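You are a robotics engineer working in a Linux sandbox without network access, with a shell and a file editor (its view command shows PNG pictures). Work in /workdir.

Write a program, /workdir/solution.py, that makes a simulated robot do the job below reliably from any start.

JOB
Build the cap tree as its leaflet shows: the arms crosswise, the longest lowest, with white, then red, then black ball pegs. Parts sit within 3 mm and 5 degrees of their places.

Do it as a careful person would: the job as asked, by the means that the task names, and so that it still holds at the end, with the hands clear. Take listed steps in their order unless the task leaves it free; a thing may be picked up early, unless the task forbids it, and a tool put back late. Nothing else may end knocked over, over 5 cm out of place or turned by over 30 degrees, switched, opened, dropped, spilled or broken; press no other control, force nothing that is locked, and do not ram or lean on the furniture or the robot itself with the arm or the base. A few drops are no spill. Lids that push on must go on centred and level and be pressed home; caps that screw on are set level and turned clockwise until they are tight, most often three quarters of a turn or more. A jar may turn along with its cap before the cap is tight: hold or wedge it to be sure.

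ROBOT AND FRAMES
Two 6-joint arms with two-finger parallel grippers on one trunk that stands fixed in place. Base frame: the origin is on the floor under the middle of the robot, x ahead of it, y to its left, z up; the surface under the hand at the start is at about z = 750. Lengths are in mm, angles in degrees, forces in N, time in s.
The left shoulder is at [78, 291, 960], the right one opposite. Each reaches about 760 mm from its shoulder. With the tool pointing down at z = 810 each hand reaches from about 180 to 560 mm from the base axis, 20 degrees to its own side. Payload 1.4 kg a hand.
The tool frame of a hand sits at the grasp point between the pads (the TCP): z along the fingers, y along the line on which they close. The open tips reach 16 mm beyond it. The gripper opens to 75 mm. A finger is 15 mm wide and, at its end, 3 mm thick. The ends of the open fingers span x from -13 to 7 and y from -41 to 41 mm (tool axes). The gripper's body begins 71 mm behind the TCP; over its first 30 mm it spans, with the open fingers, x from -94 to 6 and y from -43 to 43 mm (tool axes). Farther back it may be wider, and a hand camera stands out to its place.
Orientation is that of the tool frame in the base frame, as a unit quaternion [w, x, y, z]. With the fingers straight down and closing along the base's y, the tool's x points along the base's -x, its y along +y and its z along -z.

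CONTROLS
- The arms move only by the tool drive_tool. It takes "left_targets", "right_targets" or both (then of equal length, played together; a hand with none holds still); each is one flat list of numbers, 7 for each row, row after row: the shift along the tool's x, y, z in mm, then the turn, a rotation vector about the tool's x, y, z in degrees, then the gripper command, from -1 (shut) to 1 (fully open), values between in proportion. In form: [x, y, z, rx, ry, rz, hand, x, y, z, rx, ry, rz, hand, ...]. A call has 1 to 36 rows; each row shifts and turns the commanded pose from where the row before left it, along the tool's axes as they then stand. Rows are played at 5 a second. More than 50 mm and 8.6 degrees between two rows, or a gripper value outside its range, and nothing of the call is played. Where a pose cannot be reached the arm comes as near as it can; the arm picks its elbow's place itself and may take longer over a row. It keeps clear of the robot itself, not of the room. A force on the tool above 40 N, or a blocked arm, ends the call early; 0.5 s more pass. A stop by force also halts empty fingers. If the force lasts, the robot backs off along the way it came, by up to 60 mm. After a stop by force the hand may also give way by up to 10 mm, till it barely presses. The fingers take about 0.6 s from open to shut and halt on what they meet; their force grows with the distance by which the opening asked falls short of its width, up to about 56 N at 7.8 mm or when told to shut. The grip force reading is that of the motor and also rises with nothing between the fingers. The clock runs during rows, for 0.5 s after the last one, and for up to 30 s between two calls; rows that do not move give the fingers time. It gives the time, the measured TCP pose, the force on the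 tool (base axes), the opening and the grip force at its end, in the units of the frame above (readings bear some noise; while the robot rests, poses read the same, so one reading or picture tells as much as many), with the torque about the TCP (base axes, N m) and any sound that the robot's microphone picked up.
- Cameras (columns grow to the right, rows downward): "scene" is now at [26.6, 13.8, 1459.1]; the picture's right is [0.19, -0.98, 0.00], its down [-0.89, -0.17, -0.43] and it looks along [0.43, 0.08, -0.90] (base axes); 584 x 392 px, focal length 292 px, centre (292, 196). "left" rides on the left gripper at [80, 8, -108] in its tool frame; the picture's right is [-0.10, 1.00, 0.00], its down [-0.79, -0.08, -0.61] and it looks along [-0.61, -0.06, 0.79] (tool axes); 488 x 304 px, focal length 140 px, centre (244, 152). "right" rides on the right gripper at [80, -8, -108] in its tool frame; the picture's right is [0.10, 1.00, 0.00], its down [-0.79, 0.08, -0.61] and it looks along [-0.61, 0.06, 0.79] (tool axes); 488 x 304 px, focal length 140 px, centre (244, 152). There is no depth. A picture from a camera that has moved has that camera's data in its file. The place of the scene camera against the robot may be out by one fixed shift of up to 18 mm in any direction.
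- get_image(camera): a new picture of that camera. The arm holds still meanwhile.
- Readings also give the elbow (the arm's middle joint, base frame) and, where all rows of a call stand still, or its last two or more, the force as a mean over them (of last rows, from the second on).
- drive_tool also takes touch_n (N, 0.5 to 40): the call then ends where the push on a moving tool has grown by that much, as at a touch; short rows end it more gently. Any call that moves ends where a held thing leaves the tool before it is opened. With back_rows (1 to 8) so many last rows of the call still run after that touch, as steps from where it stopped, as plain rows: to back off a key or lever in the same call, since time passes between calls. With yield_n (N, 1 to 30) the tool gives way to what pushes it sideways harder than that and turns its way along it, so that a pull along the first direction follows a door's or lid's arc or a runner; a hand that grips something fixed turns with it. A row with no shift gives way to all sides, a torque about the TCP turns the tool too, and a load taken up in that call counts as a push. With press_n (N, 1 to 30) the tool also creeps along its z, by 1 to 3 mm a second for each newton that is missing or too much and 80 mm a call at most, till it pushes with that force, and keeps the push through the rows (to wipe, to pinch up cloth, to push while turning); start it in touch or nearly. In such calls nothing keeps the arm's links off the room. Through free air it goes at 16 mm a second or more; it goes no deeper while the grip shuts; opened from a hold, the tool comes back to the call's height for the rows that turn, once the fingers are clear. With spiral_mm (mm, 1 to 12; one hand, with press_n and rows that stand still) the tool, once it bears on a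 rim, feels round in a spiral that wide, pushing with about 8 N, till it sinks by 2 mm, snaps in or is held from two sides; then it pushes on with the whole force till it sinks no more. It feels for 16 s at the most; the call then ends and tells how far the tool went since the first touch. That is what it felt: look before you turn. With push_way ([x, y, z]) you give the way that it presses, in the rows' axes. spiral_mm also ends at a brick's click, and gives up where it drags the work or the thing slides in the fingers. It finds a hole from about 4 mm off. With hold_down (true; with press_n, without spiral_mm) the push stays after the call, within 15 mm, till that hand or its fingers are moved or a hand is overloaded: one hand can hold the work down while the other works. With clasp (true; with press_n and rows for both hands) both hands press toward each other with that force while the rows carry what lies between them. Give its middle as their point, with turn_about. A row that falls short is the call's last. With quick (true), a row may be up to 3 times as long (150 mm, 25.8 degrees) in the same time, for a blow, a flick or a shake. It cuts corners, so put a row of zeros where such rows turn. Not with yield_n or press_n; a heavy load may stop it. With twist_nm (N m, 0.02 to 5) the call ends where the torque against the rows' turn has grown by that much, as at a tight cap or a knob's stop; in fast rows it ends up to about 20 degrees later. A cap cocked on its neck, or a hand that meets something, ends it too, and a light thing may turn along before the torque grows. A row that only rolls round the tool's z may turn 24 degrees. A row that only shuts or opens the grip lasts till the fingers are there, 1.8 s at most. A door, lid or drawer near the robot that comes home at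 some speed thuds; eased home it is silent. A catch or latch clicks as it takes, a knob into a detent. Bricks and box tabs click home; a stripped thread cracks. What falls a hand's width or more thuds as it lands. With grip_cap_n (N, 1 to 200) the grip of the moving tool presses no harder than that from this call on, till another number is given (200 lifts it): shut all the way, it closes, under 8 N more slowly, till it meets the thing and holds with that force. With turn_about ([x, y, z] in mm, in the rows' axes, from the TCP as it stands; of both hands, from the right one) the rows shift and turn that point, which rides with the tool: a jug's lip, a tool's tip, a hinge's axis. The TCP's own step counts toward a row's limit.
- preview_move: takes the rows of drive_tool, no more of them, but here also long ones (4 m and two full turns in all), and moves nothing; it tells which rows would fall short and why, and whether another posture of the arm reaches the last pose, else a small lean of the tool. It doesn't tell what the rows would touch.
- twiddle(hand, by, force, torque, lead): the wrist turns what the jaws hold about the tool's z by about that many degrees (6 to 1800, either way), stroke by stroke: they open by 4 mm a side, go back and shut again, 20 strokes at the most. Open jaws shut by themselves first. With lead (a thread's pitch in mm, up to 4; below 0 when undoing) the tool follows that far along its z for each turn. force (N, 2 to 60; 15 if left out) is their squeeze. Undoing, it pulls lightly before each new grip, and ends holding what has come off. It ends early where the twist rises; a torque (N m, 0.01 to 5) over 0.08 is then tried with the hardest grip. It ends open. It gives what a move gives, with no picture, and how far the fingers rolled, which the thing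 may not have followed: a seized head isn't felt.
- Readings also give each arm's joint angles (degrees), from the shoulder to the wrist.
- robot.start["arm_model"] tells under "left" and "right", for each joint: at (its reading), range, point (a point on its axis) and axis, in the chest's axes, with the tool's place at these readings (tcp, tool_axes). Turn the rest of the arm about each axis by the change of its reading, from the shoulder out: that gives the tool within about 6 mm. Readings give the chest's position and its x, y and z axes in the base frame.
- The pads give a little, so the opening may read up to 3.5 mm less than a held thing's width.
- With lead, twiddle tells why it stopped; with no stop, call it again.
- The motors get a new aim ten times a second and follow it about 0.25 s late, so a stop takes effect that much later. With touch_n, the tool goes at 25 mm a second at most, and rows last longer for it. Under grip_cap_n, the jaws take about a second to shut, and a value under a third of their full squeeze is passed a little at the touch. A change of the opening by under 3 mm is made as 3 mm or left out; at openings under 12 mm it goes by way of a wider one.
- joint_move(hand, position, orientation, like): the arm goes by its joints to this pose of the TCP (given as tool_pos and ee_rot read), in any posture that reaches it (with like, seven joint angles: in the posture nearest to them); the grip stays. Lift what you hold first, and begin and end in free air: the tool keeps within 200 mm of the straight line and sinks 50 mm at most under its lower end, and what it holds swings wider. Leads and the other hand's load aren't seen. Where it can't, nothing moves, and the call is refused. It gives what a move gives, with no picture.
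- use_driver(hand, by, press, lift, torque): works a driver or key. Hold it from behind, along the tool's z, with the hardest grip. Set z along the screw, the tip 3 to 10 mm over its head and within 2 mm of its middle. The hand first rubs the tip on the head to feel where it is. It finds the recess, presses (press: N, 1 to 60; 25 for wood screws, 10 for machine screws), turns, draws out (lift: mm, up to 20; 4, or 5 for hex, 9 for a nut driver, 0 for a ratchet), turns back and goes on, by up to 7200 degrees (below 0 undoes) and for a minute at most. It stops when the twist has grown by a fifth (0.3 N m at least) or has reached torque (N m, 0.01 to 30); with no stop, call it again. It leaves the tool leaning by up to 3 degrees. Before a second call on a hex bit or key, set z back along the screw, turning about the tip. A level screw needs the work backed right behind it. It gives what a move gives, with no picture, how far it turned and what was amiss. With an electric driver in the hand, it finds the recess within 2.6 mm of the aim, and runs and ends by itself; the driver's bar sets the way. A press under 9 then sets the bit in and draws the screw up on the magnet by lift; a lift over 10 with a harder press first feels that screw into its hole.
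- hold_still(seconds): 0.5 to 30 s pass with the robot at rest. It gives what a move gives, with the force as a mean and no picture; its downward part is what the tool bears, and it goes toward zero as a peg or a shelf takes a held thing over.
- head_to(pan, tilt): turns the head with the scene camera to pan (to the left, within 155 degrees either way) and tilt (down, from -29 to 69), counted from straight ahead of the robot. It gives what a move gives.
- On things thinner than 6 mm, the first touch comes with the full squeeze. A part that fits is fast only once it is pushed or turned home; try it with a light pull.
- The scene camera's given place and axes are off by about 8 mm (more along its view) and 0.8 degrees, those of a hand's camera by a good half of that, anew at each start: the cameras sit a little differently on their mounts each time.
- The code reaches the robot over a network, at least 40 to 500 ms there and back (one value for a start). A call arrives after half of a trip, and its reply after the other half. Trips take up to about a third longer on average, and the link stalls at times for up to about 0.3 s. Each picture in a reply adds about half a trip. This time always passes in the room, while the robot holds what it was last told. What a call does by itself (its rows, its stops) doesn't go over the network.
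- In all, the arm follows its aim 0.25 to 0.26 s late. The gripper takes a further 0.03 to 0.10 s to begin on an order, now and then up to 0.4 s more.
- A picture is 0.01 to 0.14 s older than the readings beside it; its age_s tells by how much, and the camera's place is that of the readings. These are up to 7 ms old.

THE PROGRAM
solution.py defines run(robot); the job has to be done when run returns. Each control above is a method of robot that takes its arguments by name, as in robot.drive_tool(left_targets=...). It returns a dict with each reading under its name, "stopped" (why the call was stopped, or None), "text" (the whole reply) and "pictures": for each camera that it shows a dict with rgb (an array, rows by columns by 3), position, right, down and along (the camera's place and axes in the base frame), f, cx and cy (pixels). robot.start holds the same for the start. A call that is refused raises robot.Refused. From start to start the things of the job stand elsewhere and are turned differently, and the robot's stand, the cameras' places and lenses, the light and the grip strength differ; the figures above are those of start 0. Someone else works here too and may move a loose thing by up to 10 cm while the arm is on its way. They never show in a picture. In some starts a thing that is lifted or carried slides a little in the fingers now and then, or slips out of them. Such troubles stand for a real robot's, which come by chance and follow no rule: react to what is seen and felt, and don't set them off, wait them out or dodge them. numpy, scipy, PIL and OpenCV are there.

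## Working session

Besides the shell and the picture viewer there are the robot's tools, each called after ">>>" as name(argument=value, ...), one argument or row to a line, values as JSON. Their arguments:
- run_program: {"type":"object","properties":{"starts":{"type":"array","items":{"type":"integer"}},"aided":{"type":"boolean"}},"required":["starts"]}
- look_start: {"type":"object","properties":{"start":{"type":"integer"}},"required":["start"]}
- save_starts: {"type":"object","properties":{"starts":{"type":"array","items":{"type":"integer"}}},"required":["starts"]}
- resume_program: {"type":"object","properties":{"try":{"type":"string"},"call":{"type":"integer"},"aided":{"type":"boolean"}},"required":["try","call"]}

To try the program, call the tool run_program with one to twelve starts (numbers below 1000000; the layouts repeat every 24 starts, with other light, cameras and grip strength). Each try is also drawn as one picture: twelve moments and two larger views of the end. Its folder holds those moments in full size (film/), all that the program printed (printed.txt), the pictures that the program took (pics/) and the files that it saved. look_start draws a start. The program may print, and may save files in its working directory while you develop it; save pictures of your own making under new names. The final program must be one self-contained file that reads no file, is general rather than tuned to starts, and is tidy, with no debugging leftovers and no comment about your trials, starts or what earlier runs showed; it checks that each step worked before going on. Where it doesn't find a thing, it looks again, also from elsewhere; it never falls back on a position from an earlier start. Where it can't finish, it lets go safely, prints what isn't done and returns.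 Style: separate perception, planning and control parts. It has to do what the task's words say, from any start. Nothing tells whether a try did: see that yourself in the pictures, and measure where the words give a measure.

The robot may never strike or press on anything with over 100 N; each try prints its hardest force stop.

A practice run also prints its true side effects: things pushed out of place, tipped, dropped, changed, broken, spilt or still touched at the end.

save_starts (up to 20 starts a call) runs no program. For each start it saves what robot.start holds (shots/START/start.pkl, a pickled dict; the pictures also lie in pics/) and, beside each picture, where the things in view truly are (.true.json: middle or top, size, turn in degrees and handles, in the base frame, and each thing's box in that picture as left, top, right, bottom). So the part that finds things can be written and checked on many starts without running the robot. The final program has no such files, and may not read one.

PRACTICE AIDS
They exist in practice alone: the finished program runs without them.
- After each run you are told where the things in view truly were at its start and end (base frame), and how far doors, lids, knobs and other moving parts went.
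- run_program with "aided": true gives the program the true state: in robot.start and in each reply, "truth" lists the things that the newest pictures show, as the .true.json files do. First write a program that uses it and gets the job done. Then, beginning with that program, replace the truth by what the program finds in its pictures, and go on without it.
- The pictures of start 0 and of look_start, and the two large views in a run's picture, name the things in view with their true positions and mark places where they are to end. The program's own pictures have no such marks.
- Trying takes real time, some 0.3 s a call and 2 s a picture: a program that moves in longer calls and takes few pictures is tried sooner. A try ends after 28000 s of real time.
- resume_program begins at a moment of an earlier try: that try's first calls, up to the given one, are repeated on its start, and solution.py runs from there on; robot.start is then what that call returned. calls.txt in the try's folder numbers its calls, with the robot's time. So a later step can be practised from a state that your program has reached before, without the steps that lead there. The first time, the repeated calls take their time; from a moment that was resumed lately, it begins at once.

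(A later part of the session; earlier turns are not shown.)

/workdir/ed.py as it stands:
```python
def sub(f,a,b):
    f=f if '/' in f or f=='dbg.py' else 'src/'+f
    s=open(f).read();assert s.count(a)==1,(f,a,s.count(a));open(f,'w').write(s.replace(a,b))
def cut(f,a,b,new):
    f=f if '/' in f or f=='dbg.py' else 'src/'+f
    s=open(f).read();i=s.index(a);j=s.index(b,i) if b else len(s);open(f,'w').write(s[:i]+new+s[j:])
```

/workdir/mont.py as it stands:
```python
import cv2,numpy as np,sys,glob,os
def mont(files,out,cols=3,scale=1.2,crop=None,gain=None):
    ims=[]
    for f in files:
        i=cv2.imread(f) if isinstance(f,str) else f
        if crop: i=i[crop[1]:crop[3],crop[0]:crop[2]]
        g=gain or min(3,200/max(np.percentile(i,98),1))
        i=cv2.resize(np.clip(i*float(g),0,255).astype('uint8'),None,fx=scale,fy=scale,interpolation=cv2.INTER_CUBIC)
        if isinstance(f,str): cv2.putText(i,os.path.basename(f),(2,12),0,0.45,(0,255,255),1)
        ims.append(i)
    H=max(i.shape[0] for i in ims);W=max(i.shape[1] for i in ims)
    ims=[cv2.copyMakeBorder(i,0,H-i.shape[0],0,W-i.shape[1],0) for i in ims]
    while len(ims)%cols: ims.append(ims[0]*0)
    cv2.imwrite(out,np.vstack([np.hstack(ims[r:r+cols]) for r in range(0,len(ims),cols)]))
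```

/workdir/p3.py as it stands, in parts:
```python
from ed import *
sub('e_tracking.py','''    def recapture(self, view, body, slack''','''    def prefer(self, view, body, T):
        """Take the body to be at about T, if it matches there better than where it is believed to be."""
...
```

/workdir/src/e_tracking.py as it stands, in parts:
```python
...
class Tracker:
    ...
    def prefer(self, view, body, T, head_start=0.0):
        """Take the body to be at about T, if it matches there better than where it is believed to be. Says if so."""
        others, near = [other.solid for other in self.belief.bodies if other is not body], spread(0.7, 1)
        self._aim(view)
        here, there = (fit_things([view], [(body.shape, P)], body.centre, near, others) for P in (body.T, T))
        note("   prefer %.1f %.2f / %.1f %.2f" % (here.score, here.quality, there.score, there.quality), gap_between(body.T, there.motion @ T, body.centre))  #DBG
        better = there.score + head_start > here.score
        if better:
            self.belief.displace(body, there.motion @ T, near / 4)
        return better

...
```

```bash
cd /workdir && for s in 100 83 99; do echo == $s; grep "held" runs/029_start$s/log.txt | grep -v "^play" | cut -c1-110; done; grep -h "TROUBLE.*slipped" runs/02*/log.txt | sort | uniq -c; grep -h "^MOVE" runs/02*/log.txt | sed 's/ \[.*//' | sort | uniq -c
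```

```text
== 100
   held short arm [464.2 224.7 788.2] tilt 0 err [-0.8 -0.9  0.2  0.8  0.3]
   held long arm [464.3 288.5 787.4] tilt 0 err [-2.3 -0.8 -0.6  1.3  0.7]
   held block [526.2  -0.5 822.6] tilt 0 err [ 2.4  0.3 -0.4  0.8  0.5]
   held white peg [ 412.6 -163.1  825.6] tilt 0 err [ 3.4 -1.6  0.1  0.   0.7]
   held white peg [338.7 -87.7 824.4] tilt 0 err [ 2.3 -2.1 -1.1 -0.   0.4]
   held white peg [350.6 213.1 930.2] tilt 0 err [-2.3  1.7 -0.3  0.   0.6]
   held medium arm [441.4 381.4 786.6] tilt 1 err [-4.2  1.8 -0.4  0.6  0.5]
   held block [ 586.5 -163.6  822.4] tilt 0 err [3.5 1.  0.4 0.6 0.8]
   held red peg [690.4 -96.8 789.9] tilt 72 err [ 3.6  2.2  0.4  0.  -0.9]
   held red peg [ 340.3 -162.9  826. ] tilt 1 err [ 2.  -1.4  0.5  0.   2. ]
   held red peg [ 424.3 -307.4  794. ] tilt 71 err [ 5.8 -2.2  0.4 -0.  -1.1]
   held short arm [566.7 175.5 786.5] tilt 0 err [-0.7  3.1 -0.5  0.5  0.2]
   held top [ 572.7 -273.9  796.7] tilt 79 err [ 5.8 -1.2  1.4 -6.3 -2. ]
   held top [ 666.8 -213.7  789.3] tilt 82 err [ 5.7  1.1  1.1  9.4 -0.2]
   held top [ 666.1 -222.7  788.9] tilt 80 err [ 6.1  1.   1.6 -5.2 -1. ]
   held top [ 679.  -193.4  795. ] tilt 82 err [  4.4   1.3   1.7 -17.    0. ]
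   held black peg [ 361.1 -222.   821.8] tilt 0 err [ 5.2 -2.3 -0.7  0.  -0.2]
   held black peg [ 577.1 -338.3  793. ] tilt 73 err [ 7.3  0.7 -0.2 -0.   0.6]
== 83
   held short arm [514.6 223.1 784.6] tilt 0 err [-2.3 -0.3  0.6  0.7 -0.6]
   held long arm [512.  289.  788.3] tilt 0 err [-2.5 -0.7  0.3  1.4  0.3]
   held block [659.1 -24.4 821.8] tilt 0 err [3.6 3.  0.8 1.1 0.6]
   held white peg [ 394.2 -241.3  815.2] tilt 0 err [ 4.7 -3.1 -0.3  0.   0. ]
   held white peg [ 467.5 -163.1  825.1] tilt 0 err [ 4.1 -0.6 -0.4 -0.   0.8]
   held medium arm [512.2 354.4 788.4] tilt 0 err [-3.6  1.3  0.4  0.8  0.4]
   held block [ 611.6 -108.7  822.3] tilt 0 err [ 2.7  0.9 -0.7  1.5  0.5]
   held red peg [536.9 -86.9 823.3] tilt 0 err [ 2.  -0.6 -0.2 -0.   0.9]
   held red peg [ 583.4 -193.7  821.7] tilt 1 err [ 4.6  0.3  0.2 -0.   0.4]
   held short arm [ 463.6 -341.4  780.5] tilt 0 err [ 5.  -2.   0.5  0.9  0.6]
   held top [ 662.2 -208.4  818.6] tilt 0 err [ 4.7  0.9  0.5  1.5 -0.5]
   held top [ 627.3 -192.4  805.3] tilt 81 err [ 4.6  0.8  1.  -5.6 -0.5]
   held top [ 444.8 -382.1  812.2] tilt 0 err [ 6.2 -2.7  0.1  2.1 -0.9]
   held black peg [ 493.5 -229.9  822.7] tilt 1 err [ 4.8 -0.8  0.2  0.   0.1]
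   held black peg [ 336.4 -151.   814.3] tilt 1 err [ 2.  -3.1 -0.2 -0.  -0.3]
== 99
   held long arm [527.3 286.7 786.6] tilt 0 err [-1.7  0.1  0.6  1.4 -0.4]
   held block [ 657.4 -136.1  821.3] tilt 0 err [4.8 2.4 0.3 1.5 0.7]
   held white peg [385.3 -82.2 824.7] tilt 0 err [ 1.8 -3.1 -0.9  0.  -0.3]
   held white peg [ 453.1 -161.5  826.1] tilt 0 err [ 3.9 -1.4  0.6 -0.   0.9]
   held short arm [522.2 206.5 786.5] tilt 0 err [-2.8  1.4 -0.5  1.6  0.2]
   held medium arm [526.  352.2 787.7] tilt 0 err [-5.6  2.1 -0.3  0.9 -0.1]
   held block [680.7 113.5 822.6] tilt 0 err [-0.   3.7  0.6  1.5  0.1]
   held red peg [ 394.4 -222.4  820.9] tilt 0 err [ 5.2 -3.3  0.4 -0.   0.5]
   held red peg [ 564.5 -141.2  822.7] tilt 1 err [4.5 0.5 0.2 0.  0.2]
   held short arm [572.7 272.6 786.1] tilt 0 err [-3.7  1.8  0.1  1.1 -0.7]
   held top [ 601.8 -219.5  821.8] tilt 0 err [ 6.3  1.6  0.7 -0.4 -0.2]
   held top [ 592.6 -176.7  819.8] tilt 0 err [ 5.4  1.4  0.8  0.8 -0.3]
   held black peg [ 460.  -228.7  825.5] tilt 0 err [ 7.6 -2.6 -0.1  0.  -2.2]
   held black peg [456.6 -85.6 824.4] tilt 0 err [ 3.1 -1.5 -0.1  0.   0.3]
      2 TROUBLE the black peg slipped out of the fingers
      2 TROUBLE the block slipped out of the fingers
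      2 TROUBLE the long arm slipped out of the fingers
      4 TROUBLE the medium arm slipped out of the fingers
      1 TROUBLE the red peg slipped out of the fingers
      7 TROUBLE the short arm slipped out of the fingers
      6 TROUBLE the top slipped out of the fingers
      1 TROUBLE the white peg slipped out of the fingers
    215 MOVE black peg
    231 MOVE block
     29 MOVE foot
    112 MOVE long arm
    120 MOVE medium arm
    206 MOVE red peg
    144 MOVE short arm
    101 MOVE top
    187 MOVE white peg
```

```bash
cd /workdir && sed -n 1,175p src/h_plans.py
```

```text
# =============================================================================
# Planning: the tree, and how each part gets to its place
# =============================================================================

LEVELS = [("long arm", "white peg", "block"), ("medium arm", "red peg", "block"), ("short arm", "black peg", "top")]
PART_NAMES = ["foot"] + [name for arm, peg, cap in LEVELS for name in (arm, cap, peg, peg)]
# For each kind: its width in the grip, the turns about its axis that leave it the same, how deep
# it goes into its seat, and the tool's tilt against it that shows the hand's camera both.
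WIDTH = {"foot": TIMBER, "arm": TIMBER, "block": TIMBER, "top": 47.4, "peg": 37.4}
SYMMETRY = {"foot": 1, "arm": 2, "block": 4, "top": 4, "peg": 24}
DEPTH = {"arm": TENON_LENGTH, "block": TENON_LENGTH - ARM_THICK, "top": TENON_LENGTH - ARM_THICK, "peg": PIN_LENGTH}
BEST_TILT = {"foot": 33, "arm": 20, "block": 33, "top": 33, "peg": 28}
JAW_ROOM, STANDOFF, LIFT, HOVER, PUSH_GAP = 18.0, 55.0, 25.0, 14.0, 8.0
DETOUR_COST, BLIND_COST, HOPELESS = 3.0, 4.0, 40.0
# A foot that stands farther ahead than this is drawn nearer and turned a little, if that saves so much cost.
FAR_FOOT, FOOT_SHIFT, FOOT_TURN, FOOT_GAIN = 450.0, 40.0, 23.0, 6.0


def turns(count):
    return poses(spin(2, np.arange(count) * 360 / count), 0)


def aloft(T):
    return T[2, 3] > BOARD_Z + 75


def lift_from(T):
    """How far a part at this pose must rise to be free."""
    return TENON_LENGTH + 8 if aloft(T) else LIFT


class Grips:
    """Tool poses in a part's frame. `hold` is the cost of each as a hold, `seat` its cost for seating the part.

    Seating wants the jaws square to a part's faces, and a camera that sees past the part to the tree below.
    The open hand comes and goes along its fingers and upward, or if `steep` a short way straight up.
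    """

    def __init__(self, body, G, hold, opening, steep=False):
        self.poses, self.hold, self.opening, self.steep = G, hold, opening, steep
        askew = np.degrees(np.arccos(np.clip(G[:, 2, :3] @ tool_axes(0, BEST_TILT[body.kind])[2], -1, 1)))
        self.seat = (askew / 25) ** 2
        if body.kind == "peg":
            self.seat = (askew / 17) ** 2 + (np.maximum(askew - 30, 0) / 6) ** 2
        if body.kind in ("block", "arm"):
            self.seat += HOPELESS * (np.abs(G[:, :2, 1]).max(1) < np.cos(np.radians(7)))
        if body.kind == "arm":
            eyes = place_points(G, CAMERA_PLACE[None])[:, 0]
            hidden = [body.shape.blocks(eyes, np.array([0, y, -110.0]), -3) for y in (-130, -95, 95, 130)]
            self.seat += (np.maximum(np.abs(G[:, 0, 3]) - 55, 0) / 12) ** 2 + BLIND_COST * np.mean(hidden, 0) ** 2

    def retreat(self, tools, T):
        """The step back from the part at pose T, for tool poses (..., 4, 4)."""
        way = Z - (0 if self.steep else 2) * tools[..., :3, 2]
        return way / norm(way, axis=-1, keepdims=True) * STANDOFF * (0.6 if self.steep or aloft(T) else 1)

    @classmethod
    def sift(cls, name, grips, opening, steep=False):
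        """Those of the (pose, cost) grips in which only the pads touch the part."""
        body = Body(name, np.eye(4))
        G, hold = np.array([grip for grip, _ in grips]), np.array([cost for _, cost in grips])
        spheres = gripper_spheres(opening - JAW_ROOM)
        room = body.shape.distance(place_points(G, spheres[:, :3])) - spheres[:, 3]
        fits = (room.min(1) > -1) & (room[:, spheres[:, 2] < -60].min(1) > 6)
        return cls(body, G[fits], hold[fits], opening, steep)


def present_grip(body, grips):
    """The grip in which a body is held, once it was taken with one of these."""
    return Grips(body, inv(body.local)[None], np.zeros(1), grips.opening, grips.steep)


def arm_grip(tilt, x, height, lean=0):
    """Across an arm, `x` from its middle, with the lowest fingertip at that height over its underside."""
    R = rot(lean * X) @ tool_axes(0, tilt)
    reach = (TIMBER + JAW_ROOM) / 2
    tips = np.array(list(product((FINGER_BACK, FINGER[0, 2]), (reach, -reach), FINGER[:1, 0])))
    z = height - (tips @ R.T)[:, 2].min()
    return pose(R, [x, np.tan(np.radians(lean)) * (ARM_THICK / 2 - z), z])


def plain_grips(name):
    """Grips with the jaws square to a part's faces, or across its ball."""
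    kind, grips = name.split()[-1], []
    if kind == "arm":
        for tilt, x, height in product(range(-20, 51, 5), (0, -25, 25, -50, 50), (2.5, 5)):
            grips.append((arm_grip(tilt, x, height), (x / 30) ** 2 + (height - 2.5) / 2))
    else:
        heights = {"foot": (72, 62), "block": (50, 38), "top": (52,), "peg": (42,)}[kind]
        leans = {"top": (0, -20, 20), "peg": (0, -15, 15, -30, 30)}.get(kind, (0,))
        headings = range(0, 360 // SYMMETRY[kind], 15 if kind == "top" else 90)
        for heading, tilt, lean, z, back in product(headings, range(-60, 111, 10), leans, heights, (0, 5)):
            R = tool_axes(heading, tilt) @ rot(lean * X)
            grips.append((pose(R, z * Z + R @ [1.5, 0, -back]), back / 10 + (heights[0] - z) / 40 + (lean / 40) ** 2))
    return Grips.sift(name, grips, WIDTH[kind] + JAW_ROOM)


def rough_block_grips():
    """Grips a little askew, for fetching a block that no plain grip reaches."""
    grips = []
    for roll, lean, tilt, z, back in product((0, -10, 10, -20, 20), (0, -12, 12, -24, 24), range(-130, 131, 10),
                                             (26, 40, 56), (2, 8)):
        if abs(roll) + abs(lean) < 35 and abs(tilt) >= 50:
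            R = rot(roll * Z) @ rot(lean * X) @ tool_axes(0, tilt)
            grips.append((pose(R, z * Z + R @ [1.5, 0, -back]), (roll / 16) ** 2 + (lean / 18) ** 2 + back / 16))
    return Grips.sift("block", grips, TIMBER + JAW_ROOM + 12)


def rough_arm_grips(name):
    """Grips far from the middle or leaning sideways, for fetching an arm that no plain grip reaches."""
    offsets = [end * x for end in (1, -1) for x in np.arange(ARM_LENGTH[name] / 2 - 12, 5, -9)]
    grips = [(arm_grip(tilt, x, 2.5 - abs(lean) / 10, lean), (x / 80) ** 2 + (lean / 8) ** 2)
             for tilt, x, lean in product(range(-30, 51, 5), offsets, (0, 9, -9))]
    return Grips.sift(name, grips, TIMBER + JAW_ROOM, steep=True)


def pushing_grips(name):
    """Poses of the shut fingers, flat side on, just behind an arm's end."""
    tips = np.array([[FINGER_BACK, 0, FINGER[0, 0]], [FINGER[0, 2], 0, FINGER[0, 0]]])
    grips, hold = [], []
    for heading, tilt, lean in product((90, -90), range(-30, 46, 5), (0, 10, 20)):
        R = rot(lean * Y) @ tool_axes(heading, tilt)
        ends = tips @ R.T
        tip = np.array([-ARM_LENGTH[name] / 2 - PUSH_GAP - 5 - lean / 5, 0, 3.5 + np.ptp(ends[:, 2]) / 2])
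        grips.append(pose(R, tip - ends.mean(0)))
        hold.append(lean / 20)
    return Grips(Body(name, np.eye(4)), np.array(grips), np.array(hold), 0.0)


GRIPS = {name: plain_grips(name) for name in PART_NAMES}
ROUGH_GRIPS = {"block": rough_block_grips(), **{name: rough_arm_grips(name) for name in ARM_LENGTH}}


class Place:
    """Where a part can be set: at pose `local` on a support, `depth` mm deep, or on the ground.

    A place of the tree has the foot as its support, and may be borne by the part at another place.
    """

    def __init__(self, name, support, local, depth=0.0, bearer=None):
        self.name, self.support, self.local, self.depth = name, support, local, depth
        self.bearer, self.part = bearer, None

    @property
    def T(self):
        return self.support.T @ self.local

    @property
    def base(self):
        """The body that takes the part."""
        return self.bearer.part if self.bearer else self.support

    @property
    def seat(self):
        """The place as its bearer truly stands, turned toward the plan's heading as far as the play allows."""
        if not self.bearer:
            return self.T
        off = self.bearer.offset(self.bearer.part, self.bearer.T)
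        return twist(off, self.bearer.T[:3, 3]) @ self.T @ pose(rot(-np.clip(off[5], -1.5, 1.5) * Z))

    @property
    def mouth(self):
        """Where the part's underside is as it begins to go in."""
        return apply(self.seat, self.depth * Z)

    def tipped(self, dip):
        """The pose of the arm that bears this place, if the place is pressed down by `dip`."""
        T = self.base.T
        spoke = (self.seat[:3, 3] - T[:3, 3]) * [1, 1, 0]
        tilt = np.degrees(dip / (norm(spoke) - TIMBER / 2)) * np.cross(Z, unit(spoke))
        return twist(np.r_[0, 0, 0, tilt], T[:3, 3] + TIMBER / 2 * unit(spoke)) @ T

    def offset(self, body, T):
        """The twist from this place's pose T to the body, for the nearest of the body's equal poses."""
```

```bash
cd /workdir && python3 -c "
from mont import mont
import glob
f=lambda s,i:glob.glob('runs/029_start%d/o%03d_*.jpg'%(s,i))[0]
mont([f(100,158),f(100,168),f(100,183),f(100,187),f(83,112),f(99,103)],'tmp_m.jpg',3,0.9,(250,100,750,550))"; grep -n "TROUBLE\|^MOVE top\|held top" runs/029_start100/log.txt | tail -16 | cut -c1-150; grep -B3 "held top" runs/029_start100/log.txt | grep "^look" | cut -c1-30
```

```text
87:TROUBLE not found: black peg
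534:TROUBLE the white peg does not sit right
902:TROUBLE the red peg lies otherwise than thought
1097:MOVE top [ 576.6 -272.4  772.3] right cost 3.1 direct griptilt 71 op 65 z [ 25.   8. -96.] [ 88.  35. -32.]
1115:   held top [ 572.7 -273.9  796.7] tilt 79 err [ 5.8 -1.2  1.4 -6.3 -2. ]
1118:TROUBLE the top slipped out of the fingers
1138:MOVE top [ 668.4 -213.2  772.4] right cost 20.2 stop [ 344.1 -430.3  766.6] t82 griptilt 108 op 65 z [ 39.  38. -84.] [ 55.   8. -83.]
1154:   held top [ 666.8 -213.7  789.3] tilt 82 err [ 5.7  1.1  1.1  9.4 -0.2]
1157:TROUBLE the top slipped out of the fingers
1177:TROUBLE no way to bring the top to its place
1190:TROUBLE no way to bring the top to its place
1203:MOVE top [ 667.  -220.1  771.9] right cost 36.9 direct griptilt 80 op 65 z [ 38.  -5. -92.] [ 13.  98. -17.]
1219:   held top [ 666.1 -222.7  788.9] tilt 80 err [ 6.1  1.   1.6 -5.2 -1. ]
1222:TROUBLE the top slipped out of the fingers
1242:MOVE top [ 684.2 -191.5  772.4] right cost 16.6 direct griptilt 80 op 65 z [ 43.   5. -90.] [ 96. -21. -16.]
1259:   held top [ 679.  -193.4  795. ] tilt 82 err [  4.4   1.3   1.7 -17.    0. ]
look 158 right t1214 reg 0.85 
look 168 right t1316 reg 0.74 
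look 188 right t1451 reg 0.64 
look 198 right t1547 reg 0.68 
```

```bash
cd /workdir && python3 -c "
from mont import mont
import glob
f=lambda s,i:glob.glob('runs/029_start%d/o%03d_*.jpg'%(s,i))[0]
mont([f(100,158),f(100,168),f(100,188),f(100,198),f(83,112),f(99,103)],'tmp_m.jpg',3,0.9,(250,100,750,550))"
```

```text
(no output)
```

View /workdir/tmp_m.jpg

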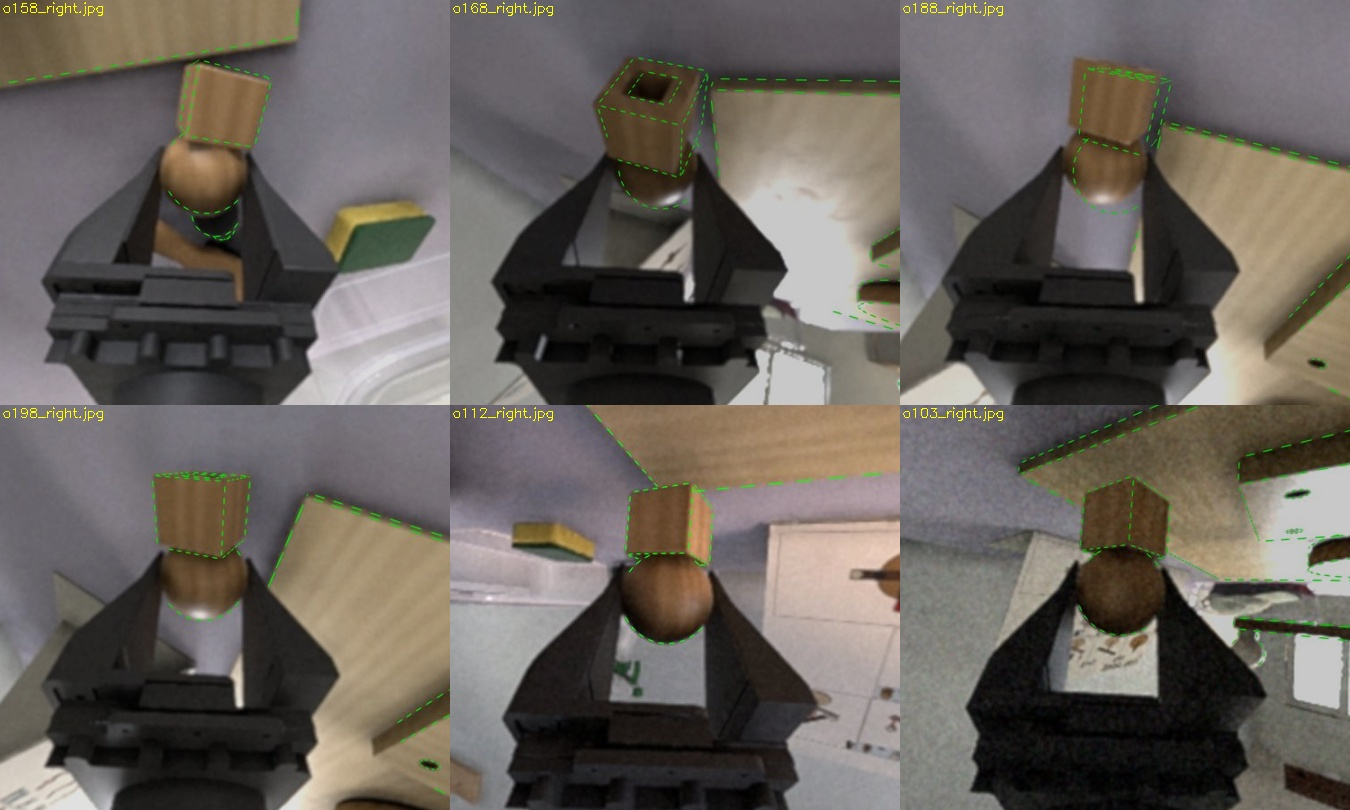

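```bash
cd /workdir && n=$(grep -n "MOVE medium" runs/029_start101/log.txt | head -1 | cut -d: -f1); sed -n "$n,$((n+105))p" runs/029_start101/log.txt | grep -v "^play\|lower" | cut -c1-150 | sed 's/ reg .*\(ma:[^ ]*\).*/ \1/; s/ reg .*//' | head -80
```

```text
MOVE medium arm [393.1 426.3 756.6] left cost 19.0 SHOVE stop [303.4 419.6 749.4] t0 griptilt 22 op 0 z [ 14.  34. -93.] [ 14.  34. -93.]
look 61 left t698 ma:46/12?
look 62 left t701 ma:45/0?
look 63 left t723 ma:70/47
   recapture medium arm here 57.0 0.71 best 57.2 0.71 c0.48 [-0.7 -0.1 -1.  -0.1 -0.3  0. ] False
   lengthwise 122 14.62
   prefer 56.7 0.71 / 23.9 0.68 [-122.2   -5.2   -3.1   -0.1   -0.8    0.2]
   shoved medium arm [310.3 431.3 755.9] tilt 1 err [ 1.7  3.3 -1.1  0.3  1.2]
PLAN ma 13.3 bb 8.8 rp 2.2 rp 0.7 sa 1.1 tt 0.5 bp 0.5 bp 2.7
MOVE medium arm [310.3 431.3 755.9] left cost 11.8 stop [378.8 228.2 758. ] t0 griptilt 10 op 51 z [-16.  -2. -99.] [-17.  -0. -98.]
look 64 left t746 ma:80/83
   recapture medium arm here 14.0 0.80 best 14.7 0.82 c0.85 [-6.1 -0.3  1.1  0.   0.2  0.2] False
   lengthwise 4 0.31
   confirm q0.80 c0.83 medium arm [311.5 430.9 756. ] tilt 1 err [ 2.   2.9 -1.   0.4  1.2]
look 65 left t749 ma:90/57
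   recapture medium arm here 7.9 0.91 best 7.9 0.92 c0.57 [-0.1 -0.1  0.7  0.   0.1 -0.2] False
   lengthwise -35 0.00
   confirm q0.91 c0.57 medium arm [312.  430.8 756. ] tilt 1 err [ 2.3  2.8 -1.   0.3  1.2]
   askew medium arm [-0.  -0.   0.2]
look 66 left t759
   recapture medium arm here 0.0 0.00 best 3.4 0.94 c0.28 [ -1.   -2.    3.2   1.8 -10.    0.6] False
   lengthwise -130 1.71
   prefer -0.1 0.55 / 0.0 0.00 [129.9   4.8   0.9   0.    0.    0. ]
   recapture medium arm here 0.0 0.00 best 0.0 0.00 c0.00 [ 0. -0.  0.  0.  0.  0.] False
   lengthwise -130 0.00
TROUBLE the medium arm is not seen in the hand
MOVE medium arm [441.3 434.4 782.1] left cost 4.3 stop [452.3 255.3 758. ] t0 griptilt 9 op 51 z [-16.  -3. -99.] [-17.  -0. -99.]
look 67 left t770
   recapture medium arm here 0.0 0.00 best 0.0 0.00 c0.00 [ 0. -0.  0.  0.  0.  0.] False
   lengthwise 130 2.00
   prefer 0.0 0.00 / 8.0 0.74 [-132.6   -0.8   -0.7   -0.    -0.4    0.2]
   watch medium arm off [-130.1   -0.2   44.6    0.1    0.9   -0.5] bt 0.0 true 0 relerr [ 0.7  1.3 -3.  -0.5 -0.1]
TROUBLE the medium arm has slid in the fingers
MOVE medium arm [322.7 254.8 809.5] left cost 4.2 stop [341.2 233.  758. ] t0 griptilt 9 op 51 z [-17.   0. -98.] [-16.  -2. -99.]
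look 68 left t774
   recapture medium arm here 17.5 0.85 best 17.6 0.85 c0.41 [-0.1 -0.2 -1.   0.1  0.5 -0.1] False
   lengthwise 1 0.35
   in hand q0.85 c0.41 [-0.1 -0.2 -0.8  0.1  0.4 -0.1] False
   watch medium arm off [ 2.3  2.6 45.1 -0.1 -0.1 -0. ] bt 0.0 true 0 relerr [ 1.5  1.  -2.4 -0.3 -0.9]
look 69 left t777
   recapture medium arm here 17.9 0.85 best 17.9 0.85 c0.46 [-0.2 -0.2 -0.7 -0.7  0.3 -0.1] False
   lengthwise 1 0.04
   in hand q0.85 c0.46 [-0.1 -0.2 -0.5 -0.6  0.2 -0.1] False
   watch medium arm off [ 0.2  0.3 12.2  0.  -0.1 -0.1] bt 0.0 true 0 relerr [ 1.3  0.6 -2.3 -0.4 -0.9]
   down medium arm off [-0.2 -0.7  0.3 -0.1  0.1  0.3] bt 0.0 true 0 relerr [ 0.9  1.7 -2.3  0.  -0.9]
look 70 left t789 ma:82/92
   recapture medium arm here 29.9 0.82 best 38.7 0.83 c0.93 [ 0.1 -0.7  2.1 -9.4 -1.8  0.2] False
   lengthwise 1 0.08
   after medium arm off [-1.3 -0.9 -0.8 -0.4  1.2  0.3] bt 0.0 true 0 relerr [-0.   1.5 -1.3  0.1  1.2]
PLAN ma 0.6 bb 8.8 rp 1.1 rp 1.8 sa 1.2 tt 0.5 bp 0.4 bp 2.7
MOVE medium arm [340.8 232.  765. ] left cost 0.6 direct griptilt 20 op 51 z [ 34.   4. -94.] [  1. -34. -94.]
look 71 left t799 ma:76/92
   recapture medium arm here 31.2 0.76 best 32.0 0.77 c0.92 [-0.2  0.   0.4 -0.1  0.1 -0.1] False
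   lengthwise -1 0.01
   confirm q0.76 c0.92 medium arm [341.1 231.8 765. ] tilt 0 err [-0.5  1.5  0.   0.3  0.1]
look 72 left t802 ma:85/93
   recapture medium arm here 41.0 0.85 best 41.4 0.85 c0.94 [-0.4 -0.   0.  -0.  -0.1 -0. ] False
   lengthwise 0 0.00
   confirm q0.85 c0.94 medium arm [341.  231.7 765. ] tilt 0 err [-0.6  1.5  0.   0.3  0.1]
   askew medium arm [ 0.2 -0.   0.1]
look 73 left t811
   recapture medium arm here 33.2 0.84 best 32.8 0.85 c0.84 [-1.4 -0.1  1.2  0.5 -1.9  0.6] False
   lengthwise -1 0.06
   held medium arm [340.7 231.4 788.1] tilt 0 err [ 0.1  1.2 -0.9  0.2  0.3]
   local medium arm [ -0.1 -89.8  -0.2]
look 74 left t821
   recapture medium arm here 33.2 0.86 best 33.4 0.86 c0.89 [ 0.1  0.7  0.1  0.1  0.1 -0.1] False
```

```bash
cd /workdir && n=$(grep -n "MOVE white" runs/029_start96/log.txt | head -1 | cut -d: -f1); sed -n "$n,$((n+420))p" runs/029_start96/log.txt | grep  "MOVE\|MISS\|ready\|probe\|held\|local\|down" | cut -c1-150 | head -60
```

```text
MOVE white peg [ 312.6 -164.7  800.3] left cost 0.0 direct griptilt 29 op 55 z [ 46. -21. -87.] [-31. -38. -87.]
   held white peg [ 313.6 -164.2  825.2] tilt 1 err [ 0.6 -1.5  0.7 -0.  -0.2]
   local white peg [ 14.  -75.8   2.5]
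   ready white peg off [ 0.4  0.2 15.8 -0.  -0.3 -0. ] bt 0.5 true 0 relerr [-1.  -0.   0.9  0.2 -0.9]
   probe white peg off [-0.6  0.5  7.2  0.2  0.2  0. ] bt 0.5 true 2 relerr [-0.7  0.2  1.2  0.2  1.2]
MISS white peg 0 0 0
   ready white peg off [ 0.5  0.7 15.9 -0.2 -0.  -0. ] bt 1.0 true 0 relerr [ 0.2  2.3 -0.4 -0.3 -1.1]
   probe white peg off [ 0.8 -0.2  7.9 -0.2 -0.1 -0. ] bt 1.0 true 3 relerr [-0.5  1.5  0.5 -0.3  1.8]
MISS white peg 0 0 0
   ready white peg off [ 2.2  1.6 15.6 -0.1  0.1  0. ] bt 0.9 true 0 relerr [-2.   0.2  0.5 -0.2 -1.1]
   probe white peg off [1.4 1.8 8.3 0.2 0.1 0. ] bt 0.9 true 2 relerr [-2.8  0.2  1.2 -0.2  1.2]
MISS white peg -1.80 0 0
   ready white peg off [-0.1 -0.9 15.9 -0.  -0.2 -0. ] bt 1.0 true 0 relerr [-1.5  0.7 -0.8 -0.3 -0.9]
   probe white peg off [ 0.1 -1.2  8.2 -0.1 -0.2 -0. ] bt 1.0 true 2 relerr [-1.5  0.4  0.4 -0.3  1. ]
MISS white peg 1.80 0 0
   ready white peg off [ 2.3 -0.6 15.5 -0.1  0.1  0. ] bt 1.1 true 0 relerr [-2.   0.9 -0.9 -0.5 -1.1]
   probe white peg off [ 2.  -0.9  7.9 -0.1  0.1  0. ] bt 1.1 true 3 relerr [-2.3  0.6  0.5 -0.5  1.9]
MISS white peg 0 1.80 2
   ready white peg off [-0.8  2.4 16.   0.2  0.2  0. ] bt 1.0 true 0 relerr [-1.   0.9 -0.5 -0.4 -0.9]
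   probe white peg off [-0.9  1.6  7.6  0.1 -0.2 -0. ] bt 1.0 true 3 relerr [-2.4  0.1  0.1 -0.4  2.2]
MISS white peg 0 -1.80 -2
   ready white peg off [-0.1  0.9 15.4  0.1  0.1  0. ] bt 1.0 true 0 relerr [-1.4  0.4 -1.1 -0.5 -0.9]
   probe white peg off [1.6 0.2 7.9 0.  0.  0. ] bt 1.0 true 2 relerr [-1.8  0.7  0.4 -0.5  1. ]
MISS white peg 0 0 0
   ready white peg off [ 3.6  3.9 15.8  0.2 -0.   0. ] bt 1.1 true 0 relerr [-1.7  0.3 -0.9 -0.6 -0.8]
   probe white peg off [ 3.6  3.6  8.  -0.2 -0.1 -0. ] bt 1.1 true 2 relerr [-1.7  0.2  0.3 -0.6  0.8]
MISS white peg -3.40 0 0
   ready white peg off [-0.5 -3.  16.4 -0.3 -0.2 -0. ] bt 1.1 true 0 relerr [-2.  -0.3 -1.  -0.4 -1.2]
   probe white peg off [-1.  -2.   7.  -0.3 -0.2 -0. ] bt 1.1 true 3 relerr [-1.5 -0.4 -0.5 -0.4  1.8]
MISS white peg 3.40 0 0
   ready white peg off [ 0.8  3.2 16.1  0.1 -0.1 -0. ] bt 1.1 true 0 relerr [-2.6 -0.4 -0.3 -0.4 -0.9]
   probe white peg off [0.1 4.  7.5 0.1 0.3 0. ] bt 1.1 true 3 relerr [-2.1  0.4  0.1 -0.4  2.1]
MISS white peg -1.90 -2 2
   ready white peg off [ 2.4 -1.7 15.2 -0.1  0.1  0. ] bt 1.1 true 0 relerr [-1.9 -0.2 -1.3 -0.3 -1.1]
   probe white peg off [ 0.2 -2.9  8.  -0.1  0.  -0. ] bt 1.1 true 2 relerr [-3.1 -0.4 -0.5 -0.3  0.9]
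MISS white peg 1.90 2 -2
   ready white peg off [ 4.3  0.7 15.6  0.1  0.2  0. ] bt 1.1 true 0 relerr [-1.9  0.1 -0.7 -0.3 -0.9]
   probe white peg off [ 2.6  0.3  7.7 -0.2 -0.  -0. ] bt 1.1 true 3 relerr [-3.7 -1.1  0.3 -0.3  1.8]
MISS white peg -1.90 2 0
   ready white peg off [-1.5 -0.1 16.1 -0.  -0.  -0. ] bt 1.1 true 0 relerr [-1.9 -0.6 -0.5 -0.3 -1. ]
   probe white peg off [-2.4  1.3  8.3  0.   0.   0. ] bt 1.1 true 0 relerr [-2.   2.3 -1.4 -1.3 -1. ]
   down white peg off [-1.1 -0.4 -0.   0.3  0.4  0. ] bt 1.4 true 0 relerr [-0.6  0.4 -1.6 -0.5 -1.9]
MOVE white peg [ 255.5 -184.8  799.9] left cost 0.0 direct griptilt 29 op 55 z [-13. -47. -87.] [ 18. -45. -87.]
   held white peg [ 259.1 -184.8  822.7] tilt 4 err [ 0.3 -1.4  0.2  0.   0.2]
   local white peg [-56.1  33.6   3.8]
   ready white peg off [-1.1  0.8 14.8 -0.   0.2  0. ] bt 2.1 true 1 relerr [ 2.1 -0.3  1.1 -0.9 -1.1]
   probe white peg off [-1.1  0.   5.7 -0.   0.1  0. ] bt 2.1 true 2 relerr [ 0.9 -1.2  2.  -0.9 -0. ]
MISS white peg 0 0 0
   ready white peg off [ 0.3 -0.1 16.9 -0.2 -0.3 -0. ] bt 1.7 true 1 relerr [ 0.9 -0.5  0.2 -0.5 -1. ]
   probe white peg off [-0.6  0.5  8.4 -0.1 -0.2 -0. ] bt 1.7 true 1 relerr [ 1.1  0.1  0.6 -0.5 -1. ]
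MISS white peg 0 0 0
   ready white peg off [-2.1  1.4 16.2  0.2 -0.1 -0. ] bt 1.5 true 0 relerr [ 0.8 -1.2  0.2 -0.5 -1.8]
```

```bash
cd /workdir && python3 - <<'E'
from ed import *
sub('e_tracking.py','better = there.score + head_start > here.score','better = there.quality > 0.4 and there.score + head_start > here.score')
E
n=$(grep -n "MOVE red" runs/029_start84/log.txt | head -1 | cut -d: -f1); sed -n "$n,$((n+150))p" runs/029_start84/log.txt | grep -v "^play\|lower\|^look" | cut -c1-150 | head -60; for r in 028_start72 028_start81; do grep -B14 "not seen in the hand" runs/$r/log.txt | grep -v "^play" | cut -c1-130; done
```

```text
MOVE red peg [ 511.1 -102.   802. ] right cost 3.5 stop [ 366.  -175.7  760.1] t0 griptilt 29 op 55 z [ 46. -23. -86.] [ 44.  25. -87.]
   recapture red peg here 14.6 0.90 best 16.6 0.91 c0.85 [-0.   0.2 -0.1  0.2  0.9  0. ] False
   confirm q0.90 c0.84 red peg [ 510.7 -101.8  802. ] tilt 1 err [ 3.5 -0.1  0.4 -0.   1.3]
   recapture red peg here 17.6 0.81 best 17.8 0.82 c0.85 [ 0.2 -0.1  0.1  1.2  2.4 -3.6] False
   confirm q0.81 c0.82 red peg [ 510.7 -101.6  802. ] tilt 1 err [ 3.5 -0.1  0.5 -0.   1.3]
   recapture red peg here 15.7 0.83 best 15.5 0.84 c0.69 [-0.1  0.6  0.7 -0.5  0.7 -0.1] False
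   held red peg [ 510.9 -101.1  825.4] tilt 0 err [ 3.4  0.3 -0.1 -0.   0.6]
   local red peg [-75.   15.    0.9]
   recapture red peg here 12.7 0.73 best 14.1 0.79 c0.71 [ 1.1  1.2 -1.3  1.1  1.2 -0.7] False
   in hand q0.73 c0.69 [-0.4 -0.7  0.2  0.7 -0.9 -3.3] False
   watch red peg off [-1.4 -0.7 57.7 -0.3 -0.2 -0. ] bt 0.0 true 0 relerr [-2.9 -0.  -0.3 -1.6 -0.6]
   recapture red peg here 13.6 0.75 best 14.0 0.79 c0.69 [ 0.5  0.9 -0.9  0.9  0.4 -0.1] False
   in hand q0.75 c0.67 [-0.2 -0.4  0.2  0.3 -0.3 -0.9] False
   watch red peg off [ 1.   0.3 23.5 -0.  -0.3  0. ] bt 0.0 true 0 relerr [-2.5 -0.3 -0.5 -1.6 -0.7]
   recapture red peg here 15.5 0.82 best 14.9 0.80 c0.60 [-0.4 -0.8  0.9 -0.4 -0.4 -0.1] False
   in hand q0.82 c0.61 [-0.3 -0.8  0.7 -0.  -0.3 -0.1] False
   watch red peg off [-0.8 -0.3 16.   0.2  0.2  0. ] bt 0.0 true 0 relerr [-3.1 -0.   0.  -1.6 -0.8]
   ready red peg off [-0.7 -1.7 14.9  0.1  0.3 -0. ] bt 0.0 true 0 relerr [-2.9  1.7 -0.1 -1.6 -0.7]
   probe red peg off [ 1.   3.1 11.7  1.2 -0.4  0. ] bt 0.0 true 0 relerr [-3.5  2.9 -1.3 -1.6 -3.8]
   recapture red peg here 11.6 0.77 best 14.5 0.84 c0.69 [-0.5 -1.3  1.1 -4.5  0.8  1.5] False
   in hand q0.77 c0.69 [-0.5 -1.3  1.  -1.8  0.1  1.1] False
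   watch red peg off [ 1.8  1.5 12.6  1.3 -0.5  0. ] bt 0.0 true 0 relerr [-2.8  1.2 -0.4 -1.6 -3.7]
MISS red peg 0 0 0
   rim red peg off [ 1.8  1.5 12.6  1.3 -0.5  0. ] bt 0.0 true 0 relerr [-2.8  1.2 -0.4 -1.6 -3.7]
   recapture red peg here 11.5 0.76 best 13.9 0.82 c0.68 [-0.3 -1.   1.1 -4.2  0.8  1.4] False
   in hand q0.76 c0.69 [-0.4 -1.1  0.9 -2.   0.1  1.6] False
   watch red peg off [-1.  -2.4 15.3 -0.3  0.4 -0. ] bt 0.0 true 0 relerr [-2.1  1.2 -0.8 -1.6 -6.5]
   ready red peg off [ 0.  -0.7 16.2  0.  -0.   0. ] bt 0.0 true 0 relerr [-2.3  1.7  0.2 -1.6 -7. ]
   probe red peg off [ 1.8  4.5 10.9  1.6 -0.3  0. ] bt 0.0 true 0 relerr [ -2.6   2.   -2.1  -1.6 -13.4]
   recapture red peg here 6.7 0.65 best 9.5 0.74 c0.58 [  1.1   2.9  -1.4 -11.9   3.9 -35.9] False
   in hand q0.65 c0.62 [ 0.6 -0.9 -0.5  0.2  0.7  1.7] False
   watch red peg off [ 2.   4.9 11.5  1.7 -0.3  0. ] bt 0.0 true 0 relerr [ -2.4   2.3  -1.5  -1.6 -13.3]
   wiggle
   probe red peg off [ 2.9  8.1 10.9  2.4 -0.3  0. ] bt 0.0 true 0 relerr [ -1.4   4.2  -1.1  -1.6 -15.6]
   recapture red peg here 6.0 0.64 best 7.8 0.68 c0.62 [  1.2   3.4  -1.2 -12.8   4.4 -35.2] False
   in hand q0.64 c0.65 [ 0.5 -1.2 -0.3  0.3  0.5  1.3] False
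   watch red peg off [ 2.8  7.3 10.7  2.4 -0.2  0. ] bt 0.0 true 0 relerr [ -1.5   3.4  -1.3  -1.6 -15.6]
MISS red peg 0 0 0
   rim red peg off [ 2.8  7.3 10.7  2.4 -0.2  0. ] bt 0.0 true 0 relerr [ -1.5   3.4  -1.3  -1.6 -15.6]
   recapture red peg here 3.9 0.56 best 8.5 0.72 c0.63 [  0.9   2.7  -1.1 -14.5   7.1  15.3] True
   watch red peg off [ -3.1 -14.8  18.5 -19.4   6.2  -0. ] bt 0.0 true 0 relerr [-2.3  2.7 -2.5 -1.6  0.3]
TROUBLE slid
   recapture red peg here 13.2 0.84 best 14.4 0.86 c0.62 [-2.1 -1.2  0.9 -0.3 -1.3 -1. ] False
   in hand q0.84 c0.61 [-1.6 -1.   0.8 -0.1 -0.9 -4.2] False
   watch red peg off [-1.  -0.8 55.7 -0.1  0.3 -0. ] bt 0.0 true 0 relerr [-0.2  1.7 -1.3 -1.6 -0.7]
   recapture red peg here 6.5 0.87 best 7.2 0.87 c0.61 [-0.7  0.   1.1  0.2 -0.2  0.1] False
   in hand q0.87 c0.61 [-0.7  0.   1.   0.  -0.1  0.3] False
   watch red peg off [-0.2 -0.3 25.4  0.2  0.   0. ] bt 0.0 true 0 relerr [-0.6  2.  -0.6 -1.6 -0.8]
   recapture red peg here 6.3 0.95 best 6.2 0.98 c0.45 [-0.4  0.   1.1 -0.1 -0.1  0. ] False
   in hand q0.95 c0.45 [-0.4 -0.2  0.9 -0.2 -0.3 -1.2] False
   watch red peg off [-1.2 -0.7 16.5  0.2 -0.2  0. ] bt 0.0 true 0 relerr [ 0.3  1.7 -1.5 -1.6 -0.7]
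   ready red peg off [-0.9 -1.1 15.2 -0.1  0.  -0. ] bt 0.0 true 0 relerr [-0.2  2.3 -0.8 -1.6 -0.9]
   probe red peg off [ 1.2  0.6  8.3  0.6 -0.5  0. ] bt 0.0 true 0 relerr [-0.4  1.7 -0.7 -1.6 -0.3]
   recapture red peg here 2.3 0.80 best 4.3 0.75 c0.12 [ 2.2  1.   4.9 -1.4  3.   6.3] False
   in hand q0.80 c0.11 [-0.6 -0.1  1.1 -0.  -0.1  0.1] False
   recapture red peg here 2.3 0.80 best 6.1 0.95 c0.22 [  7.7   7.4   2.9   1.4 -31.8  20.4] False
TROUBLE the red peg is not seen in the hand
MOVE red peg [ 366.2 -177.3  841.9] right cost 5.0 stop [ 440.8 -102.   760. ] t0 griptilt 50 op 55 z [ 58.  49. -65.] [ 72. -27. -64.]
   recapture red peg here 13.2 0.84 best 14.8 0.86 c0.64 [-2.8  1.2  0.8 -0.7  0.7  0. ] False
   in hand q0.84 c0.64 [-2.3  1.   0.8 -0.4  0.5 -1. ] False
   confirm q0.83 c0.66 red peg [ 186.8 -111.2  792.1] tilt 0 err [-2.6  1.2  0.5 -0.   0.4]
look 89 left t1135 reg 0.74 bb:77/95 la:85/83 ff:75/96 rp:89/63
   recapture red peg here 8.8 0.90 best 9.0 0.90 c0.66 [-0.6 -0.  -0.6  0.  -0.   0. ] False
   confirm q0.89 c0.64 red peg [ 186.6 -111.2  791.9] tilt 0 err [-2.9  1.2  0.4 -0.   0.4]
look 90 left t1143 reg 0.72 bb:72/95 la:84/84 ff:70/94 bb:86/80
   recapture red peg here 4.3 0.91 best 5.4 0.96 c0.43 [-2.4  0.3  5.4 -1.  -3.3  6.2] False
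   recapture red peg here 4.3 0.91 best 5.9 0.97 c0.45 [  0.9  -0.1  -2.7  11.2  -7.4 -27.3] False
TROUBLE the red peg is not seen in the hand
look 166 right t1669 reg 0.68 bb:75/68 la:64/91 ff:76/77 bb:90/74 wp:76/84 wp:60/90 bp:72/73
   recapture black peg here 13.5 0.78 best 13.6 0.78 c0.51 [-0.7 -0.7 -0.1 -0.8 -1.  -0.1] False
   held black peg [313.2  16.6 824.4] tilt 0 err [-2.4  0.7 -0.1 -0.   0.4]
   local black peg [88.8  0.2  1.2]
look 167 right t1678 reg 0.71 bb:57/39 sa:88/70 tt:80/86
   recapture black peg here 0.0 0.00 best 0.0 0.00 c0.35 [ 0.  0. -0.  0.  0.  0.] False
   in hand q0.00 c0.35 [0. 0. 0. 0. 0. 0.] False
   recapture black peg here 0.0 0.00 best 3.3 0.59 c0.27 [ -3.5 -23.6  -5.8 -30.2  -6.2 -14. ] False
TROUBLE the black peg is not seen in the hand
```

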